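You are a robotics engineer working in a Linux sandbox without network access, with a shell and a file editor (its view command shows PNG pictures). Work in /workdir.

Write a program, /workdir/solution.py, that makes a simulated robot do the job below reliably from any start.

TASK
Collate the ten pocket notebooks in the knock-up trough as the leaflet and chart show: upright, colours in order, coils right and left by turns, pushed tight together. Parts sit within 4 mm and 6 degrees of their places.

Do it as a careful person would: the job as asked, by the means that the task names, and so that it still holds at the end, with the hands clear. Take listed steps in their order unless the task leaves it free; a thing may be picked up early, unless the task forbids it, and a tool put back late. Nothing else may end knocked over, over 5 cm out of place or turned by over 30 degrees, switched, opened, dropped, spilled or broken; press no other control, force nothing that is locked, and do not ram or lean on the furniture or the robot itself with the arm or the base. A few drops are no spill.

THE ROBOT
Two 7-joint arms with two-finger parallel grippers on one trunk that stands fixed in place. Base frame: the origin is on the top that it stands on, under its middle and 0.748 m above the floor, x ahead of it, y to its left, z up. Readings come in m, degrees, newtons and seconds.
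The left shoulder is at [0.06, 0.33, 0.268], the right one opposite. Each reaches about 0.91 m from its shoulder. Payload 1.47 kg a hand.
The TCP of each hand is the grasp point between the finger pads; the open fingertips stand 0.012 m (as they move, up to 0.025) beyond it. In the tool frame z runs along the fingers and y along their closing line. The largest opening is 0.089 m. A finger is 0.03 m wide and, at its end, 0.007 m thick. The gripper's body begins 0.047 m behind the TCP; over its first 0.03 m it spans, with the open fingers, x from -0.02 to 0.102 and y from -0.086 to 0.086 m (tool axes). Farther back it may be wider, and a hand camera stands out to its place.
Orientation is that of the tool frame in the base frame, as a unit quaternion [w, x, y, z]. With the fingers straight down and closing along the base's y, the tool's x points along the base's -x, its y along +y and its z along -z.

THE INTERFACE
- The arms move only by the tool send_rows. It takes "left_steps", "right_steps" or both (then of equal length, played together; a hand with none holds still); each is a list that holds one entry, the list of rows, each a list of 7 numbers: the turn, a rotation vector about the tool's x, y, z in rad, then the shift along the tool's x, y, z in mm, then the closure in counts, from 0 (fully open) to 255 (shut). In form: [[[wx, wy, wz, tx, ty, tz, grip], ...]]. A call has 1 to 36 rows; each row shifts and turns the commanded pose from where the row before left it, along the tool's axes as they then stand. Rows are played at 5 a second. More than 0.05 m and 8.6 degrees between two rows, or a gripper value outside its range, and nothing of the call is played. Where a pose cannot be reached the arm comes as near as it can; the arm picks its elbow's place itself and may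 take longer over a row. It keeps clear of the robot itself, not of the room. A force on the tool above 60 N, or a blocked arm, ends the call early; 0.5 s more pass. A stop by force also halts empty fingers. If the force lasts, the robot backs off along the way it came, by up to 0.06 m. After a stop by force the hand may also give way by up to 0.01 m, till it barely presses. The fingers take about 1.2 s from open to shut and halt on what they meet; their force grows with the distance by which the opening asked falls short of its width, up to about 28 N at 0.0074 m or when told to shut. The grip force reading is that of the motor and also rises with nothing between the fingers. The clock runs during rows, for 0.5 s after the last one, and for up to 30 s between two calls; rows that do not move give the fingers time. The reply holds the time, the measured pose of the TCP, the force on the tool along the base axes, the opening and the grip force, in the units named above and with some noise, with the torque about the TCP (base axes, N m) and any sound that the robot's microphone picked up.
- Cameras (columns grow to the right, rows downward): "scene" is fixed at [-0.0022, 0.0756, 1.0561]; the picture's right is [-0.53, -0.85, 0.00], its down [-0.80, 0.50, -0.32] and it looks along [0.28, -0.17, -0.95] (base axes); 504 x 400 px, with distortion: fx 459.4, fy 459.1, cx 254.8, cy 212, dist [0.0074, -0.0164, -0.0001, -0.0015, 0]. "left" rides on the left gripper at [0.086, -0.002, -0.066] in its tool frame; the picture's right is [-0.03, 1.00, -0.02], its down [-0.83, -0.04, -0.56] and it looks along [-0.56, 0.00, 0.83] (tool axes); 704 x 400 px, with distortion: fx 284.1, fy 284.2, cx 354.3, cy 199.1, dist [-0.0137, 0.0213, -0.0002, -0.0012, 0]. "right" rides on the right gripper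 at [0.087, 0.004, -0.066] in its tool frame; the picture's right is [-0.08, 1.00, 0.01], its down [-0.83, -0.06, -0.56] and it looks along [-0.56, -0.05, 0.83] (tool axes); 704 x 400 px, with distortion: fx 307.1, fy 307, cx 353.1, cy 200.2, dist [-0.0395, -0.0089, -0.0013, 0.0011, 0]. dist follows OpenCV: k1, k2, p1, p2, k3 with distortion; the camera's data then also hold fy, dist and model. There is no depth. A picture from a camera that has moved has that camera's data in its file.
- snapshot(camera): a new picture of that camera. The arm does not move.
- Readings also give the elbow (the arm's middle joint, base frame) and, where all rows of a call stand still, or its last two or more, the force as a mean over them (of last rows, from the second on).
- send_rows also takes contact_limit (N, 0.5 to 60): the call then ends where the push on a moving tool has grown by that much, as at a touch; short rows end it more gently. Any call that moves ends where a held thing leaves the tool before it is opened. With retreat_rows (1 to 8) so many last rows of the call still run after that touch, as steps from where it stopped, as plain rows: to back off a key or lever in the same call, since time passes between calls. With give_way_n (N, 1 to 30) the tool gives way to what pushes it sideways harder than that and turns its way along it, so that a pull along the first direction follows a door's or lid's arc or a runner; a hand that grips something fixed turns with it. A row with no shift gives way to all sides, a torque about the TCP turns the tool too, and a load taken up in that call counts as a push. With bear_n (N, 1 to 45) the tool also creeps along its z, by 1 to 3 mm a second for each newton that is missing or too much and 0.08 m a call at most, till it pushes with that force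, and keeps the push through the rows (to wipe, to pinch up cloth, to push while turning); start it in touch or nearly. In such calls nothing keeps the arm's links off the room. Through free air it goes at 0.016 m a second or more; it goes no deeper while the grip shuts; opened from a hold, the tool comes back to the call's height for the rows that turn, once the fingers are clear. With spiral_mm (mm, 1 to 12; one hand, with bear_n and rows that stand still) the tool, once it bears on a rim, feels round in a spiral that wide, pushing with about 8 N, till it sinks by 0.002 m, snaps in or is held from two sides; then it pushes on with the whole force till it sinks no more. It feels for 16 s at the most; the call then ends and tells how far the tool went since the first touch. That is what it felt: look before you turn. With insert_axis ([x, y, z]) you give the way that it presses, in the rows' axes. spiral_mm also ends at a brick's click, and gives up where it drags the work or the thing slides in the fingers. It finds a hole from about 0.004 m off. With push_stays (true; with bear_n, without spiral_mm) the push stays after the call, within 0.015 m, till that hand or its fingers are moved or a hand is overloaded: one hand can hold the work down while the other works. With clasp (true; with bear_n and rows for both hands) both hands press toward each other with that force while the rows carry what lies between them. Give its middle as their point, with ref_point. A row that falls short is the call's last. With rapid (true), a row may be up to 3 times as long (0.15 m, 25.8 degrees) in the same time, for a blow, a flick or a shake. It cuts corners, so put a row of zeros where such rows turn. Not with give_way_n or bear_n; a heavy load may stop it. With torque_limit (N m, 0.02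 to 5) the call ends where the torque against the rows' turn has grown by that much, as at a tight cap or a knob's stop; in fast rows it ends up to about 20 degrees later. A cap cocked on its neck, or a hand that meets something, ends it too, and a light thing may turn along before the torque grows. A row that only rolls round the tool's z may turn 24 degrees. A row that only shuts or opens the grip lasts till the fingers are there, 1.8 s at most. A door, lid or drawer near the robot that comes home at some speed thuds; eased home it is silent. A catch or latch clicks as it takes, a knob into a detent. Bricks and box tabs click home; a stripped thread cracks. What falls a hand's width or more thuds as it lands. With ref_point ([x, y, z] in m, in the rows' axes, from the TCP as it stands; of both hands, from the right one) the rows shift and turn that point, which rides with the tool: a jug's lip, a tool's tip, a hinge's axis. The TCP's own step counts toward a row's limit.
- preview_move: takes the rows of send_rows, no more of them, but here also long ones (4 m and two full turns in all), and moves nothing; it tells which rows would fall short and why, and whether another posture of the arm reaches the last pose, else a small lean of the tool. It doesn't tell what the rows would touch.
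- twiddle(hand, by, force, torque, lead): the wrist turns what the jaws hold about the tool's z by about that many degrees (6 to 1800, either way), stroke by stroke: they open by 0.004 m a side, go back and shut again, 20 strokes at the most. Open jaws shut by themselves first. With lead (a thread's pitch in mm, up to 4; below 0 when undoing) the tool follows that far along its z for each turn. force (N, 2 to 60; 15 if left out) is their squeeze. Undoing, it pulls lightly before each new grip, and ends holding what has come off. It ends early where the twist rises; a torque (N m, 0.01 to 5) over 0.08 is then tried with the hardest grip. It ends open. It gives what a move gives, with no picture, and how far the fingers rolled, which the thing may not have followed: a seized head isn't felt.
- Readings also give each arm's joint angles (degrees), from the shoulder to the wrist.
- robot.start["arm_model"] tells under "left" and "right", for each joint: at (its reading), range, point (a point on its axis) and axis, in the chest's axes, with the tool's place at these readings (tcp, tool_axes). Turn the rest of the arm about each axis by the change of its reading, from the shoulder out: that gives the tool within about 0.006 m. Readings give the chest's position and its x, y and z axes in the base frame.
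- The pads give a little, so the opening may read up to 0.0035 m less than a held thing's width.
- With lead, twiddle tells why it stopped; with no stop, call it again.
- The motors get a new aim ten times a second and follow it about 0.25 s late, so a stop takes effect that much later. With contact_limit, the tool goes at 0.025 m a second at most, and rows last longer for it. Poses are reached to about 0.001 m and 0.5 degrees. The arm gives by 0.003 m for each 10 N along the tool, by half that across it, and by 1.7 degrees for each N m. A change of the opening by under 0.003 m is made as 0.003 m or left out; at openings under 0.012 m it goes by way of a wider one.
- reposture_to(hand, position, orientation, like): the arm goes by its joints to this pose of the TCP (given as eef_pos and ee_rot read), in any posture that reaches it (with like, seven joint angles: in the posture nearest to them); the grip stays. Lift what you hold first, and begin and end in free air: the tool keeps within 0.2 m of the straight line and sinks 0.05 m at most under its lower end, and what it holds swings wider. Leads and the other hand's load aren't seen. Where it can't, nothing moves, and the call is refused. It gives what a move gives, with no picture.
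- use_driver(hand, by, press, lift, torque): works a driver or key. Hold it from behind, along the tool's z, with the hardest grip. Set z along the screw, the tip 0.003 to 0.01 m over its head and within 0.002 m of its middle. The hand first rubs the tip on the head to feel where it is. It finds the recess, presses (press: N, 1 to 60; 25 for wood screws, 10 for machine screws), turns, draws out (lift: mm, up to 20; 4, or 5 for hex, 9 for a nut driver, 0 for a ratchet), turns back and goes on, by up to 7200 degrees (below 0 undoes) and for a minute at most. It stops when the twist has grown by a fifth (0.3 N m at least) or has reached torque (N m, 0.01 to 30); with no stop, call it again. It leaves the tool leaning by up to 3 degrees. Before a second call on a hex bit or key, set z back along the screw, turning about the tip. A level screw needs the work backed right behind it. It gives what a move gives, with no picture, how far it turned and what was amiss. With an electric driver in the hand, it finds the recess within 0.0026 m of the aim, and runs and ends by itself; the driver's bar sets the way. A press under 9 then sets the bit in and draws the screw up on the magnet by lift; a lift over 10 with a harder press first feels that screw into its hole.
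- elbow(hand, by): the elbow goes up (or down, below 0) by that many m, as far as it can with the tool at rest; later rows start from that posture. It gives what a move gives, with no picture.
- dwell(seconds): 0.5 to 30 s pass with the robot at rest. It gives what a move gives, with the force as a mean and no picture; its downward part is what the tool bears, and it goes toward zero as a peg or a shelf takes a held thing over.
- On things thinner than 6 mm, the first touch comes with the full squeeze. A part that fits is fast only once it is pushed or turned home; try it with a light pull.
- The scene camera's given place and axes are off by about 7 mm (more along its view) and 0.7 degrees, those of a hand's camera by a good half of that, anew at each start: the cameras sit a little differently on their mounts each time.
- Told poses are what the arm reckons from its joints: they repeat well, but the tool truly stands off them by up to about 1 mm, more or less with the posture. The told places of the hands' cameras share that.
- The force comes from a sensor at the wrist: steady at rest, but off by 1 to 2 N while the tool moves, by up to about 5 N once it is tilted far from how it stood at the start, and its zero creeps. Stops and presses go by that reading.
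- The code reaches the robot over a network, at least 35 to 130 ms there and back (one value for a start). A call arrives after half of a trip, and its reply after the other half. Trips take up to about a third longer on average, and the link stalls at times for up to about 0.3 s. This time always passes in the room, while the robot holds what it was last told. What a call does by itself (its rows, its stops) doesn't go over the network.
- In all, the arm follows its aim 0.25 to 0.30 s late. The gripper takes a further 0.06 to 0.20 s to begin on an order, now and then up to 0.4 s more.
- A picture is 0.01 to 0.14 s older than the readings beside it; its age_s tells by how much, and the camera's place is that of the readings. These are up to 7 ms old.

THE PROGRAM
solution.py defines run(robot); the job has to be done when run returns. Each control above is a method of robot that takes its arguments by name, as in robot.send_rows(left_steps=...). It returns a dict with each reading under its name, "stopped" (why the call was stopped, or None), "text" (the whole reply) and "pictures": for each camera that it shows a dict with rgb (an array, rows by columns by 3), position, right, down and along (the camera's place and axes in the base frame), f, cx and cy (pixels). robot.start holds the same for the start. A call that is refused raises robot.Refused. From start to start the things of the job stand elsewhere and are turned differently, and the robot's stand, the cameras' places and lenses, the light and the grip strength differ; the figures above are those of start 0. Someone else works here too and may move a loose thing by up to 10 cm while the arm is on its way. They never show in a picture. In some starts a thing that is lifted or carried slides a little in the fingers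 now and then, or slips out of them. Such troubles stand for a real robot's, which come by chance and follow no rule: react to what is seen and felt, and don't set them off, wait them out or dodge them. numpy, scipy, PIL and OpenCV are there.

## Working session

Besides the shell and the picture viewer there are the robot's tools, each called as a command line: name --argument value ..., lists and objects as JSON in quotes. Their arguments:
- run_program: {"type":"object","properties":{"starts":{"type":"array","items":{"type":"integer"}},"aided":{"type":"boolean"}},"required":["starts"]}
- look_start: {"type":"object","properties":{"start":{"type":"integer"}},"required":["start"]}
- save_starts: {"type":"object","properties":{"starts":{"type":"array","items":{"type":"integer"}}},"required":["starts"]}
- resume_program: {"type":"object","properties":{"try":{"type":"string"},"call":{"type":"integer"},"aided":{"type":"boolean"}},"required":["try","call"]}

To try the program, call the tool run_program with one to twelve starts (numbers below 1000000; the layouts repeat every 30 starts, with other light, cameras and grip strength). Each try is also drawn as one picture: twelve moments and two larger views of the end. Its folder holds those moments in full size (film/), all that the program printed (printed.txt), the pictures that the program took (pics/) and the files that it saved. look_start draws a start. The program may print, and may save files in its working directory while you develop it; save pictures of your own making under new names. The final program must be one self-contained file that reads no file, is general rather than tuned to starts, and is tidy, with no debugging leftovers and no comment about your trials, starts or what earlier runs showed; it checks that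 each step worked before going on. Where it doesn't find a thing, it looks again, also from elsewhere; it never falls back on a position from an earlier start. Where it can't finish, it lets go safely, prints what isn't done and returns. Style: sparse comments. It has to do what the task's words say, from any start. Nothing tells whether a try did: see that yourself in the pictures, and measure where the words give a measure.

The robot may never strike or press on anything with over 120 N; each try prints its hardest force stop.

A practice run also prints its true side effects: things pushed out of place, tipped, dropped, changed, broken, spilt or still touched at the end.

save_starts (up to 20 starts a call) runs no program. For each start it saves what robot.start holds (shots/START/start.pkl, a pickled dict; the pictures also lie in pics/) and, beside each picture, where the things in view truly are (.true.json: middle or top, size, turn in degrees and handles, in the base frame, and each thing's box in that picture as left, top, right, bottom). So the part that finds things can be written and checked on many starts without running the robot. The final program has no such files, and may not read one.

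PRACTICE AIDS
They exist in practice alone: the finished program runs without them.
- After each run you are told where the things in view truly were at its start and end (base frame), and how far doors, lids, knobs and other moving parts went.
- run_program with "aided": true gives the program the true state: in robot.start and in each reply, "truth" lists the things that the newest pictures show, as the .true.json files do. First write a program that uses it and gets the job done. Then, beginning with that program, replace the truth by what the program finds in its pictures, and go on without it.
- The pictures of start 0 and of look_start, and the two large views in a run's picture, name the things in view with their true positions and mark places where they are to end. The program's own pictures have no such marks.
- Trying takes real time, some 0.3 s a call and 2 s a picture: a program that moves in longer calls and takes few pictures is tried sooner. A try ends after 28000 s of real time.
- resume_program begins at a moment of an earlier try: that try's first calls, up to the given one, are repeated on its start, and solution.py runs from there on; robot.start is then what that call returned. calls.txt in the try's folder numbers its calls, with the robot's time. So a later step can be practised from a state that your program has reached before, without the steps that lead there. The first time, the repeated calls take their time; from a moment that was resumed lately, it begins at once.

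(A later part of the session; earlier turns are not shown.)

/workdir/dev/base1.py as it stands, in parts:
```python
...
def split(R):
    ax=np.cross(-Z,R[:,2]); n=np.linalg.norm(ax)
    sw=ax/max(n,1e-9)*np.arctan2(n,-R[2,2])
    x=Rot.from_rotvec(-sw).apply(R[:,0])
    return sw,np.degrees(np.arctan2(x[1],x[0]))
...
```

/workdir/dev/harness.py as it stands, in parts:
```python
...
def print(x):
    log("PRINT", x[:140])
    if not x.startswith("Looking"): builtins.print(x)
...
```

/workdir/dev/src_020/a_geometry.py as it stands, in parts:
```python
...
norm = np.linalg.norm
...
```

run_program --starts '[120,121,122,123,124,125,126,127,128,129]'

```text
start 120: the program ran to its end; ended at 394 s after 221 calls; force stops 0; side effects: none; picture: runs/027_start120/film.png
truly, at the start (base frame, m): pocket notebook middle [0.308, 0.08, 0.066], turned -97.0 degrees; pocket notebook middle [0.348, 0.076, 0.066], turned -97.0 degrees; pocket notebook middle [0.389, 0.071, 0.066], turned -97.0 degrees; pocket notebook middle [0.227, 0.09, 0.066], turned -97.0 degrees; pocket notebook middle [0.181, -0.308, 0.066], turned -97.0 degrees; pocket notebook middle [0.222, -0.312, 0.066], turned -97.0 degrees; pocket notebook middle [0.262, -0.317, 0.066], turned -97.0 degrees; pocket notebook middle [0.303, -0.322, 0.066], turned -97.0 degrees; pocket notebook middle [0.267, 0.085, 0.066], turned -97.0 degrees; pocket notebook middle [0.344, -0.326, 0.066], turned -97.0 degrees; collating chart middle [0.525, -0.372, 0.196], turned -97.0 degrees; leaflet middle [0.573, 0.045, 0.201], turned -97.0 degrees
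truly, at the end (base frame, m): pocket notebook middle [0.332, -0.122, 0.077], turned 83.0 degrees; pocket notebook middle [0.324, -0.124, 0.08], turned -96.0 degrees; pocket notebook middle [0.316, -0.121, 0.083], turned 84.0 degrees; pocket notebook middle [0.308, -0.121, 0.086], turned -96.0 degrees; pocket notebook middle [0.301, -0.12, 0.089], turned 84.0 degrees; pocket notebook middle [0.293, -0.119, 0.091], turned -96.0 degrees; pocket notebook middle [0.286, -0.117, 0.094], turned 84.0 degrees; pocket notebook middle [0.278, -0.116, 0.097], turned -96.0 degrees; pocket notebook middle [0.271, -0.115, 0.1], turned 84.0 degrees; pocket notebook middle [0.262, -0.116, 0.103], turned -96.0 degrees

start 121: the program ran to its end; ended at 434 s after 239 calls; force stops 0; side effects: none; picture: runs/027_start121/film.png
truly, at the start (base frame, m): pocket notebook middle [0.378, 0.216, 0.061], turned -96.0 degrees; pocket notebook middle [0.415, 0.212, 0.061], turned -96.0 degrees; pocket notebook middle [0.452, 0.208, 0.061], turned -96.0 degrees; pocket notebook middle [0.304, 0.225, 0.061], turned -96.0 degrees; pocket notebook middle [0.26, -0.173, 0.061], turned -96.0 degrees; pocket notebook middle [0.297, -0.177, 0.061], turned -96.0 degrees; pocket notebook middle [0.334, -0.181, 0.061], turned -96.0 degrees; pocket notebook middle [0.371, -0.185, 0.061], turned -96.0 degrees; pocket notebook middle [0.341, 0.22, 0.061], turned -96.0 degrees; pocket notebook middle [0.408, -0.189, 0.061], turned -96.0 degrees; leaflet middle [0.643, 0.182, 0.206], turned -96.0 degrees; collating chart middle [0.594, -0.23, 0.195], turned -95.0 degrees
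truly, at the end (base frame, m): pocket notebook middle [0.398, 0.014, 0.072], turned 84.0 degrees; pocket notebook middle [0.391, 0.013, 0.074], turned -96.0 degrees; pocket notebook middle [0.384, 0.014, 0.077], turned 84.0 degrees; pocket notebook middle [0.377, 0.014, 0.079], turned -96.0 degrees; pocket notebook middle [0.37, 0.015, 0.082], turned 84.0 degrees; pocket notebook middle [0.364, 0.017, 0.085], turned -96.0 degrees; pocket notebook middle [0.357, 0.018, 0.087], turned 84.0 degrees; pocket notebook middle [0.35, 0.018, 0.09], turned -96.0 degrees; pocket notebook middle [0.343, 0.019, 0.092], turned 84.0 degrees; pocket notebook middle [0.335, 0.019, 0.095], turned -96.0 degrees

start 122: the program ran to its end; ended at 415 s after 220 calls; force stops 0; side effects: none; picture: runs/027_start122/film.png
truly, at the start (base frame, m): pocket notebook middle [0.35, 0.139, 0.062], turned -97.0 degrees; pocket notebook middle [0.388, 0.135, 0.062], turned -97.0 degrees; pocket notebook middle [0.426, 0.13, 0.062], turned -97.0 degrees; pocket notebook middle [0.275, 0.148, 0.062], turned -97.0 degrees; pocket notebook middle [0.226, -0.249, 0.062], turned -97.0 degrees; pocket notebook middle [0.264, -0.253, 0.062], turned -97.0 degrees; pocket notebook middle [0.301, -0.258, 0.062], turned -97.0 degrees; pocket notebook middle [0.339, -0.262, 0.062], turned -97.0 degrees; pocket notebook middle [0.313, 0.144, 0.062], turned -97.0 degrees; pocket notebook middle [0.377, -0.267, 0.062], turned -97.0 degrees; leaflet middle [0.615, 0.099, 0.203], turned -95.0 degrees; collating chart middle [0.564, -0.315, 0.204], turned -97.0 degrees
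truly, at the end (base frame, m): pocket notebook middle [0.369, -0.064, 0.073], turned 83.0 degrees; pocket notebook middle [0.362, -0.062, 0.076], turned -97.0 degrees; pocket notebook middle [0.355, -0.063, 0.078], turned 83.0 degrees; pocket notebook middle [0.348, -0.062, 0.081], turned -97.0 degrees; pocket notebook middle [0.341, -0.062, 0.083], turned 83.0 degrees; pocket notebook middle [0.334, -0.06, 0.086], turned -97.0 degrees; pocket notebook middle [0.327, -0.059, 0.089], turned 83.0 degrees; pocket notebook middle [0.32, -0.058, 0.091], turned -97.0 degrees; pocket notebook middle [0.312, -0.057, 0.094], turned 83.0 degrees; pocket notebook middle [0.305, -0.055, 0.096], turned -97.0 degrees

start 123: the program ran to its end; ended at 374 s after 215 calls; force stops 0; side effects: none; picture: runs/027_start123/film.png
truly, at the start (base frame, m): pocket notebook middle [0.349, 0.13, 0.071], turned -93.0 degrees; pocket notebook middle [0.39, 0.127, 0.071], turned -93.0 degrees; pocket notebook middle [0.432, 0.125, 0.071], turned -93.0 degrees; pocket notebook middle [0.266, 0.134, 0.071], turned -93.0 degrees; pocket notebook middle [0.243, -0.265, 0.071], turned -93.0 degrees; pocket notebook middle [0.284, -0.267, 0.071], turned -93.0 degrees; pocket notebook middle [0.325, -0.27, 0.071], turned -93.0 degrees; pocket notebook middle [0.367, -0.272, 0.071], turned -93.0 degrees; pocket notebook middle [0.308, 0.132, 0.071], turned -93.0 degrees; pocket notebook middle [0.408, -0.275, 0.071], turned -93.0 degrees; leaflet middle [0.615, 0.109, 0.209], turned -93.0 degrees; collating chart middle [0.591, -0.31, 0.205], turned -93.0 degrees
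truly, at the end (base frame, m): pocket notebook middle [0.385, -0.072, 0.083], turned 87.0 degrees; pocket notebook middle [0.377, -0.072, 0.086], turned -93.0 degrees; pocket notebook middle [0.369, -0.072, 0.089], turned 87.0 degrees; pocket notebook middle [0.361, -0.073, 0.092], turned -93.0 degrees; pocket notebook middle [0.354, -0.07, 0.095], turned 87.0 degrees; pocket notebook middle [0.346, -0.07, 0.098], turned -93.0 degrees; pocket notebook middle [0.338, -0.07, 0.1], turned 87.0 degrees; pocket notebook middle [0.33, -0.071, 0.103], turned -93.0 degrees; pocket notebook middle [0.323, -0.068, 0.106], turned 87.0 degrees; pocket notebook middle [0.315, -0.068, 0.109], turned -93.0 degrees

start 124: the program ran to its end; ended at 405 s after 229 calls; force stops 0; side effects: none; picture: runs/027_start124/film.png
truly, at the start (base frame, m): pocket notebook middle [0.208, 0.153, 0.071], turned -77.0 degrees; pocket notebook middle [0.247, 0.162, 0.071], turned -77.0 degrees; pocket notebook middle [0.285, 0.171, 0.071], turned -77.0 degrees; pocket notebook middle [0.13, 0.135, 0.071], turned -77.0 degrees; pocket notebook middle [0.219, -0.255, 0.071], turned -77.0 degrees; pocket notebook middle [0.258, -0.246, 0.071], turned -77.0 degrees; pocket notebook middle [0.297, -0.237, 0.071], turned -77.0 degrees; pocket notebook middle [0.336, -0.228, 0.071], turned -77.0 degrees; pocket notebook middle [0.169, 0.144, 0.071], turned -77.0 degrees; pocket notebook middle [0.375, -0.219, 0.071], turned -77.0 degrees; leaflet middle [0.467, 0.209, 0.2], turned -78.0 degrees; collating chart middle [0.563, -0.202, 0.211], turned -77.0 degrees
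truly, at the end (base frame, m): pocket notebook middle [0.297, -0.031, 0.083], turned 103.0 degrees; pocket notebook middle [0.29, -0.034, 0.086], turned -77.0 degrees; pocket notebook middle [0.282, -0.036, 0.088], turned 103.0 degrees; pocket notebook middle [0.275, -0.038, 0.091], turned -77.0 degrees; pocket notebook middle [0.268, -0.038, 0.094], turned 103.0 degrees; pocket notebook middle [0.26, -0.039, 0.097], turned -77.0 degrees; pocket notebook middle [0.253, -0.041, 0.099], turned 103.0 degrees; pocket notebook middle [0.246, -0.044, 0.102], turned -77.0 degrees; pocket notebook middle [0.238, -0.045, 0.105], turned 103.0 degrees; pocket notebook middle [0.23, -0.046, 0.108], turned -77.0 degrees

start 125: the program ran to its end; ended at 389 s after 217 calls; force stops 0; side effects: none; picture: runs/027_start125/film.png
truly, at the start (base frame, m): pocket notebook middle [0.354, 0.229, 0.068], turned -103.0 degrees; pocket notebook middle [0.392, 0.221, 0.068], turned -103.0 degrees; pocket notebook middle [0.43, 0.212, 0.068], turned -103.0 degrees; pocket notebook middle [0.277, 0.247, 0.068], turned -103.0 degrees; pocket notebook middle [0.188, -0.143, 0.068], turned -103.0 degrees; pocket notebook middle [0.226, -0.152, 0.068], turned -103.0 degrees; pocket notebook middle [0.265, -0.161, 0.068], turned -103.0 degrees; pocket notebook middle [0.303, -0.17, 0.068], turned -103.0 degrees; pocket notebook middle [0.315, 0.238, 0.068], turned -103.0 degrees; pocket notebook middle [0.342, -0.178, 0.068], turned -103.0 degrees; collating chart middle [0.523, -0.245, 0.208], turned -103.0 degrees; leaflet middle [0.616, 0.164, 0.204], turned -103.0 degrees
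truly, at the end (base frame, m): pocket notebook middle [0.356, 0.024, 0.079], turned 77.0 degrees; pocket notebook middle [0.349, 0.025, 0.082], turned -103.0 degrees; pocket notebook middle [0.342, 0.028, 0.085], turned 77.0 degrees; pocket notebook middle [0.334, 0.029, 0.087], turned -103.0 degrees; pocket notebook middle [0.327, 0.031, 0.09], turned 77.0 degrees; pocket notebook middle [0.32, 0.032, 0.093], turned -103.0 degrees; pocket notebook middle [0.313, 0.034, 0.096], turned 77.0 degrees; pocket notebook middle [0.305, 0.035, 0.098], turned -103.0 degrees; pocket notebook middle [0.298, 0.038, 0.101], turned 77.0 degrees; pocket notebook middle [0.291, 0.039, 0.104], turned -103.0 degrees

start 126: the program ran to its end; ended at 383 s after 218 calls; force stops 0; side effects: none; picture: runs/027_start126/film.png
truly, at the start (base frame, m): pocket notebook middle [0.334, 0.151, 0.064], turned -98.0 degrees; pocket notebook middle [0.374, 0.145, 0.064], turned -98.0 degrees; pocket notebook middle [0.415, 0.139, 0.064], turned -98.0 degrees; pocket notebook middle [0.253, 0.162, 0.064], turned -98.0 degrees; pocket notebook middle [0.197, -0.234, 0.064], turned -98.0 degrees; pocket notebook middle [0.238, -0.24, 0.064], turned -98.0 degrees; pocket notebook middle [0.278, -0.245, 0.064], turned -98.0 degrees; pocket notebook middle [0.319, -0.251, 0.064], turned -98.0 degrees; pocket notebook middle [0.293, 0.156, 0.064], turned -98.0 degrees; pocket notebook middle [0.36, -0.257, 0.064], turned -98.0 degrees; collating chart middle [0.539, -0.307, 0.204], turned -98.0 degrees; leaflet middle [0.6, 0.1, 0.192], turned -101.0 degrees
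truly, at the end (base frame, m): pocket notebook middle [0.353, -0.055, 0.076], turned 82.0 degrees; pocket notebook middle [0.345, -0.054, 0.079], turned -98.0 degrees; pocket notebook middle [0.337, -0.053, 0.082], turned 82.0 degrees; pocket notebook middle [0.33, -0.051, 0.085], turned -98.0 degrees; pocket notebook middle [0.322, -0.049, 0.088], turned 82.0 degrees; pocket notebook middle [0.314, -0.05, 0.09], turned -98.0 degrees; pocket notebook middle [0.307, -0.047, 0.093], turned 82.0 degrees; pocket notebook middle [0.299, -0.046, 0.096], turned -98.0 degrees; pocket notebook middle [0.291, -0.045, 0.099], turned 82.0 degrees; pocket notebook middle [0.284, -0.045, 0.102], turned -98.0 degrees

start 127: the program ran to its end; ended at 387 s after 229 calls; force stops 0; side effects: none; picture: runs/027_start127/film.png
truly, at the start (base frame, m): pocket notebook middle [0.23, 0.181, 0.071], turned -76.0 degrees; pocket notebook middle [0.269, 0.191, 0.071], turned -76.0 degrees; pocket notebook middle [0.307, 0.201, 0.071], turned -76.0 degrees; pocket notebook middle [0.154, 0.162, 0.071], turned -76.0 degrees; pocket notebook middle [0.254, -0.226, 0.071], turned -76.0 degrees; pocket notebook middle [0.292, -0.216, 0.071], turned -76.0 degrees; pocket notebook middle [0.33, -0.206, 0.071], turned -76.0 degrees; pocket notebook middle [0.368, -0.196, 0.071], turned -76.0 degrees; pocket notebook middle [0.192, 0.171, 0.071], turned -76.0 degrees; pocket notebook middle [0.407, -0.186, 0.071], turned -76.0 degrees; leaflet middle [0.493, 0.244, 0.213], turned -76.0 degrees; collating chart middle [0.595, -0.155, 0.198], turned -76.0 degrees
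truly, at the end (base frame, m): pocket notebook middle [0.327, -0.001, 0.082], turned 104.0 degrees; pocket notebook middle [0.32, -0.002, 0.085], turned -76.0 degrees; pocket notebook middle [0.313, -0.005, 0.088], turned 104.0 degrees; pocket notebook middle [0.305, -0.005, 0.09], turned -76.0 degrees; pocket notebook middle [0.298, -0.007, 0.093], turned 104.0 degrees; pocket notebook middle [0.291, -0.01, 0.096], turned -76.0 degrees; pocket notebook middle [0.284, -0.012, 0.098], turned 104.0 degrees; pocket notebook middle [0.276, -0.013, 0.101], turned -76.0 degrees; pocket notebook middle [0.27, -0.016, 0.104], turned 104.0 degrees; pocket notebook middle [0.262, -0.017, 0.107], turned -76.0 degrees
Looking again: a notebook slipped out of the fingers

start 128: the program ran to its end; ended at 412 s after 222 calls; force stops 0; side effects: none; picture: runs/027_start128/film.png
truly, at the start (base frame, m): pocket notebook middle [0.317, 0.049, 0.065], turned -94.0 degrees; pocket notebook middle [0.358, 0.046, 0.065], turned -94.0 degrees; pocket notebook middle [0.399, 0.043, 0.065], turned -94.0 degrees; pocket notebook middle [0.235, 0.054, 0.065], turned -94.0 degrees; pocket notebook middle [0.21, -0.345, 0.065], turned -94.0 degrees; pocket notebook middle [0.251, -0.348, 0.065], turned -94.0 degrees; pocket notebook middle [0.292, -0.351, 0.065], turned -94.0 degrees; pocket notebook middle [0.332, -0.353, 0.065], turned -94.0 degrees; pocket notebook middle [0.276, 0.051, 0.065], turned -94.0 degrees; pocket notebook middle [0.373, -0.356, 0.065], turned -94.0 degrees; leaflet middle [0.583, 0.027, 0.202], turned -94.0 degrees; collating chart middle [0.567, -0.384, 0.193], turned -94.0 degrees
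truly, at the end (base frame, m): pocket notebook middle [0.351, -0.155, 0.076], turned 86.0 degrees; pocket notebook middle [0.343, -0.153, 0.079], turned -94.0 degrees; pocket notebook middle [0.336, -0.154, 0.082], turned 86.0 degrees; pocket notebook middle [0.328, -0.152, 0.085], turned -94.0 degrees; pocket notebook middle [0.32, -0.151, 0.088], turned 86.0 degrees; pocket notebook middle [0.313, -0.151, 0.09], turned -94.0 degrees; pocket notebook middle [0.305, -0.153, 0.093], turned 86.0 degrees; pocket notebook middle [0.297, -0.152, 0.096], turned -94.0 degrees; pocket notebook middle [0.29, -0.151, 0.099], turned 86.0 degrees; pocket notebook middle [0.282, -0.149, 0.102], turned -94.0 degrees

start 129: the program ran to its end; ended at 388 s after 221 calls; force stops 0; side effects: none; picture: runs/027_start129/film.png
truly, at the start (base frame, m): pocket notebook middle [0.224, 0.204, 0.075], turned -78.0 degrees; pocket notebook middle [0.266, 0.213, 0.075], turned -78.0 degrees; pocket notebook middle [0.307, 0.222, 0.075], turned -78.0 degrees; pocket notebook middle [0.141, 0.185, 0.075], turned -78.0 degrees; pocket notebook middle [0.227, -0.205, 0.075], turned -78.0 degrees; pocket notebook middle [0.269, -0.196, 0.075], turned -78.0 degrees; pocket notebook middle [0.31, -0.187, 0.075], turned -78.0 degrees; pocket notebook middle [0.352, -0.178, 0.075], turned -78.0 degrees; pocket notebook middle [0.182, 0.194, 0.075], turned -78.0 degrees; pocket notebook middle [0.394, -0.169, 0.075], turned -78.0 degrees; leaflet middle [0.489, 0.257, 0.214], turned -78.0 degrees; collating chart middle [0.58, -0.153, 0.212], turned -78.0 degrees
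truly, at the end (base frame, m): pocket notebook middle [0.318, 0.018, 0.087], turned 102.0 degrees; pocket notebook middle [0.31, 0.019, 0.09], turned -78.0 degrees; pocket notebook middle [0.302, 0.016, 0.093], turned 102.0 degrees; pocket notebook middle [0.294, 0.015, 0.096], turned -78.0 degrees; pocket notebook middle [0.287, 0.012, 0.099], turned 102.0 degrees; pocket notebook middle [0.279, 0.011, 0.102], turned -78.0 degrees; pocket notebook middle [0.271, 0.009, 0.105], turned 102.0 degrees; pocket notebook middle [0.263, 0.007, 0.108], turned -78.0 degrees; pocket notebook middle [0.255, 0.007, 0.11], turned 102.0 degrees; pocket notebook middle [0.247, 0.005, 0.113], turned -78.0 degrees
```

```bash
cd /workdir && ls runs/027_start120 runs/027_start120/film runs/027_start120/pics | head -80; cat dev/placed.py; cat runs/027_start127/printed.txt
```

```text
runs/027_start120:
calls.txt
film
film.png
pics
printed.txt
solution.py

runs/027_start120/film:
00_0s.png
01_27s.png
02_45s.png
03_75s.png
04_97s.png
05_117s.png
06_146s.png
07_175s.png
08_219s.png
09_274s.png
10_323s.png
11_394s.png

runs/027_start120/pics:
000_left.json
000_left.png
000_right.json
000_right.png
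000_scene.json
000_scene.png
005_right.json
005_right.png
007_right.json
007_right.png
010_right.json
010_right.png
012_right.json
012_right.png
015_right.json
015_right.png
017_right.json
017_right.png
020_right.json
020_right.png
044_right.json
044_right.png
068_right.json
068_right.png
092_right.json
092_right.png
115_right.json
115_right.png
142_right.json
142_right.png
166_right.json
166_right.png
188_right.json
188_right.png
208_right.json
208_right.png
230_right.json
230_right.png
250_right.json
250_right.png
259_right.json
259_right.png
import glob,re,sys,numpy as np
np.set_printoptions(suppress=True,linewidth=200,precision=1)
R=[];N=[]
for f in sorted(glob.glob(f'runs/{sys.argv[1]}*/log.txt')):
    for l in open(f):
        if l.startswith('placed'): R.append(list(map(float,re.search(r'\[(.*)\]',l)[1].split()))); N.append((f.split('/')[1],l.split()[1]))
R=np.array(R); print(len(R)); print(np.percentile(R,[0,2,10,50,90,98,100],axis=0))
for r,n in zip(R,N):
    if (np.abs(r)>(3,3,2.5,70,70,70)).any(): print(n,r)
Looking again: a notebook slipped out of the fingers
```

View /workdir/runs/027_start120/film.png

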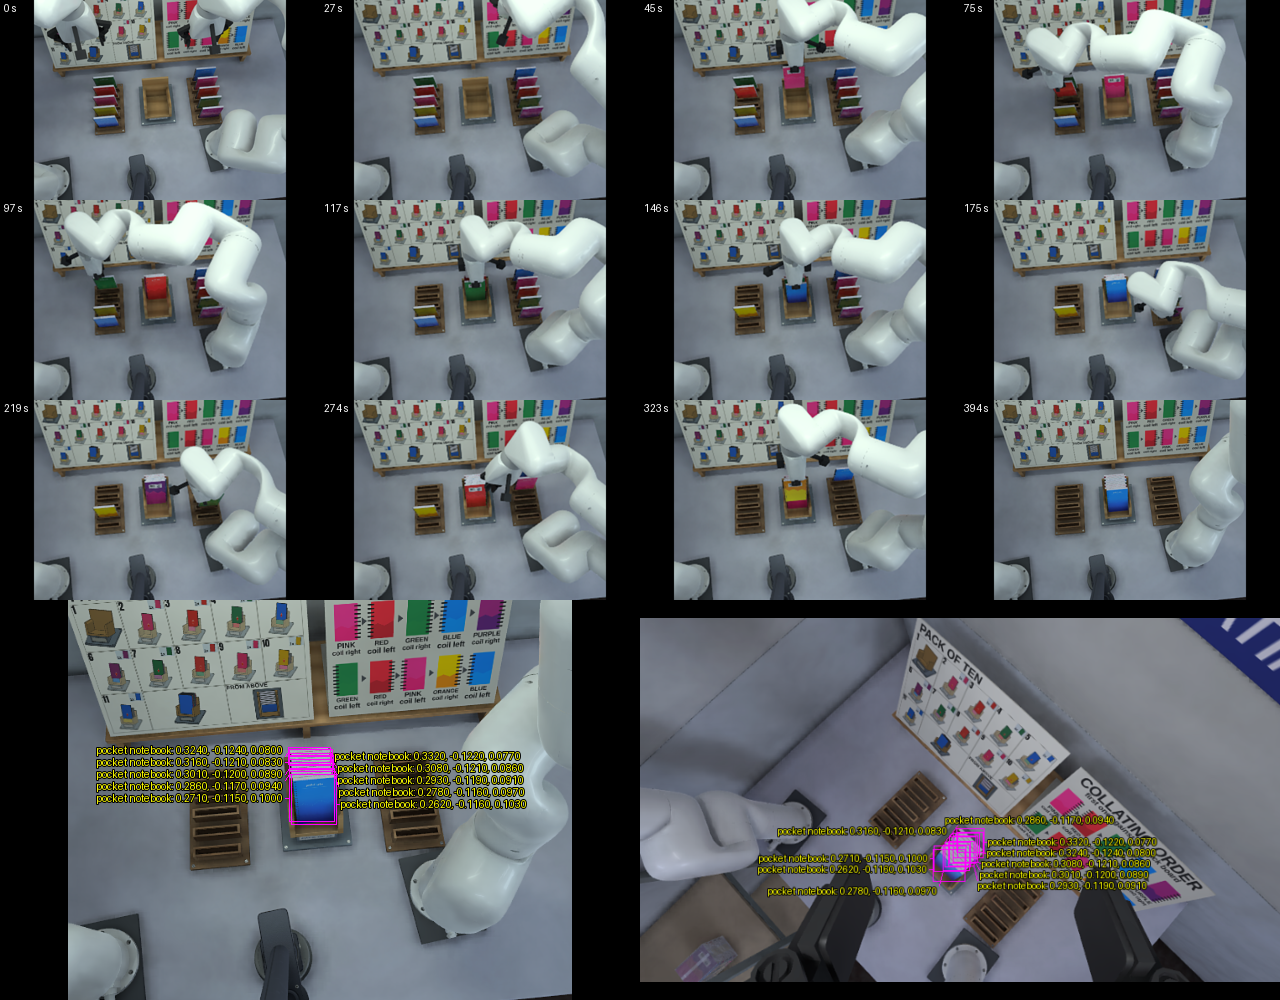

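```bash
cd /workdir && cat > dev/verify.py <<'EOF'
import numpy as np
# true middles (mm) as told: start list, end list, end turns, jig turn
D={
120:("308 80 66;348 76 66;389 71 66;227 90 66;181 -308 66;222 -312 66;262 -317 66;303 -322 66;267 85 66;344 -326 66","332 -122 77;324 -124 80;316 -121 83;308 -121 86;301 -120 89;293 -119 91;286 -117 94;278 -116 97;271 -115 100;262 -116 103"),
121:("378 216 61;415 212 61;452 208 61;304 225 61;260 -173 61;297 -177 61;334 -181 61;371 -185 61;341 220 61;408 -189 61","398 14 72;391 13 74;384 14 77;377 14 79;370 15 82;364 17 85;357 18 87;350 18 90;343 19 92;335 19 95"),
122:("350 139 62;388 135 62;426 130 62;275 148 62;226 -249 62;264 -253 62;301 -258 62;339 -262 62;313 144 62;377 -267 62","369 -64 73;362 -62 76;355 -63 78;348 -62 81;341 -62 83;334 -60 86;327 -59 89;320 -58 91;312 -57 94;305 -55 96"),
123:("349 130 71;390 127 71;432 125 71;266 134 71;243 -265 71;284 -267 71;325 -270 71;367 -272 71;308 132 71;408 -275 71","385 -72 83;377 -72 86;369 -72 89;361 -73 92;354 -70 95;346 -70 98;338 -70 100;330 -71 103;323 -68 106;315 -68 109"),
124:("208 153 71;247 162 71;285 171 71;130 135 71;219 -255 71;258 -246 71;297 -237 71;336 -228 71;169 144 71;375 -219 71","297 -31 83;290 -34 86;282 -36 88;275 -38 91;268 -38 94;260 -39 97;253 -41 99;246 -44 102;238 -45 105;230 -46 108"),
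125:("354 229 68;392 221 68;430 212 68;277 247 68;188 -143 68;226 -152 68;265 -161 68;303 -170 68;315 238 68;342 -178 68","356 24 79;349 25 82;342 28 85;334 29 87;327 31 90;320 32 93;313 34 96;305 35 98;298 38 101;291 39 104"),
126:("334 151 64;374 145 64;415 139 64;253 162 64;197 -234 64;238 -240 64;278 -245 64;319 -251 64;293 156 64;360 -257 64","353 -55 76;345 -54 79;337 -53 82;330 -51 85;322 -49 88;314 -50 90;307 -47 93;299 -46 96;291 -45 99;284 -45 102"),
127:("230 181 71;269 191 71;307 201 71;154 162 71;254 -226 71;292 -216 71;330 -206 71;368 -196 71;192 171 71;407 -186 71","327 -1 82;320 -2 85;313 -5 88;305 -5 90;298 -7 93;291 -10 96;284 -12 98;276 -13 101;270 -16 104;262 -17 107"),
128:("317 49 65;358 46 65;399 43 65;235 54 65;210 -345 65;251 -348 65;292 -351 65;332 -353 65;276 51 65;373 -356 65","351 -155 76;343 -153 79;336 -154 82;328 -152 85;320 -151 88;313 -151 90;305 -153 93;297 -152 96;290 -151 99;282 -149 102"),
129:("224 204 75;266 213 75;307 222 75;141 185 75;227 -205 75;269 -196 75;310 -187 75;352 -178 75;182 194 75;394 -169 75","318 18 87;310 19 90;302 16 93;294 15 96;287 12 99;279 11 102;271 9 105;263 7 108;255 7 110;247 5 113"),
}
P=lambda s:np.array([list(map(float,p.split())) for p in s.split(';')])
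c,s_=np.cos(np.radians(20)),np.sin(np.radians(20))
for k,(a,b) in D.items():
    a,b=P(a),P(b); L,R=a[[3,8,0,1,2]],a[[4,5,6,7,9]]
    y=L.mean(0)-R.mean(0); y/=np.linalg.norm(y); x=np.cross(y,[0,0,1])
    sc=np.polyfit(np.r_[range(5),range(5)],np.r_[(L-L.mean(0))@x,(R-R.mean(0))@x],1)[0]/40
    o=a.mean(0)-[0,0,62*sc]
    q=np.c_[(b-o)@x-29.5*sc,(b-o)@y,(b-o)[:,2]-13.3*sc]
    t=np.c_[q[:,0]*c-q[:,2]*s_,q[:,1],q[:,0]*s_+q[:,2]*c]
    e=t-np.c_[-(np.arange(10)+.5)*8*sc,np.zeros(10),np.full(10,62*sc)]
    print(k,'scale %.3f'%sc,'worst per axis',np.abs(e).max(0).round(1),'worst mm',np.linalg.norm(e,axis=1).max().round(1))
EOF
python3 dev/verify.py
cat > dev/sheet.py <<'EOF'
import glob,sys,cv2,numpy as np
run=sys.argv[1]; dirs=sorted(glob.glob(f'runs/{run}_*'))
for part in range(0,len(dirs),5):
    rows=[]
    for d in dirs[part:part+5]:
        fs=sorted(glob.glob(d+'/pics/*_right.png'))[7:]
        ims=[cv2.imread(f) for f in fs]
        chart=cv2.resize(ims[0][20:380,150:560],(330,290))
        small=[cv2.resize(i[90:310,242:462],(145,145)) for i in ims[1:]][:16]
        small+=[np.zeros((145,145,3),np.uint8)]*(16-len(small))
        row=np.hstack([chart,np.vstack([np.hstack(small[:8]),np.hstack(small[8:])])])
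        cv2.putText(row,d[-3:],(2,16),0,.6,(0,255,255),2); rows.append(row); print(d,len(fs))
    cv2.imwrite(f'/tmp/sheet_{run}_{part//5}.png',np.vstack(rows))
EOF
python3 dev/sheet.py 027
```

```text
120 scale 1.022 worst per axis [2.2 1.7 0.7] worst mm 2.2
121 scale 0.931 worst per axis [2.  1.3 0.8] worst mm 2.2
122 scale 0.949 worst per axis [1.8 1.7 0.7] worst mm 2.4
123 scale 1.035 worst per axis [1.7 1.5 1.1] worst mm 2.3
124 scale 0.998 worst per axis [2.4 1.2 1. ] worst mm 2.8
125 scale 0.985 worst per axis [1.7 1.1 1.7] worst mm 2.4
126 scale 1.025 worst per axis [2.1 1.5 1.1] worst mm 2.2
127 scale 0.988 worst per axis [1.8 1.  1.4] worst mm 2.4
128 scale 1.023 worst per axis [1.7 2.  0.6] worst mm 2.2
129 scale 1.066 worst per axis [1.8 1.5 1.4] worst mm 2.4
runs/027_start120 12
runs/027_start121 15
runs/027_start122 12
runs/027_start123 12
runs/027_start124 15
runs/027_start125 13
runs/027_start126 12
runs/027_start127 15
runs/027_start128 12
runs/027_start129 12
```

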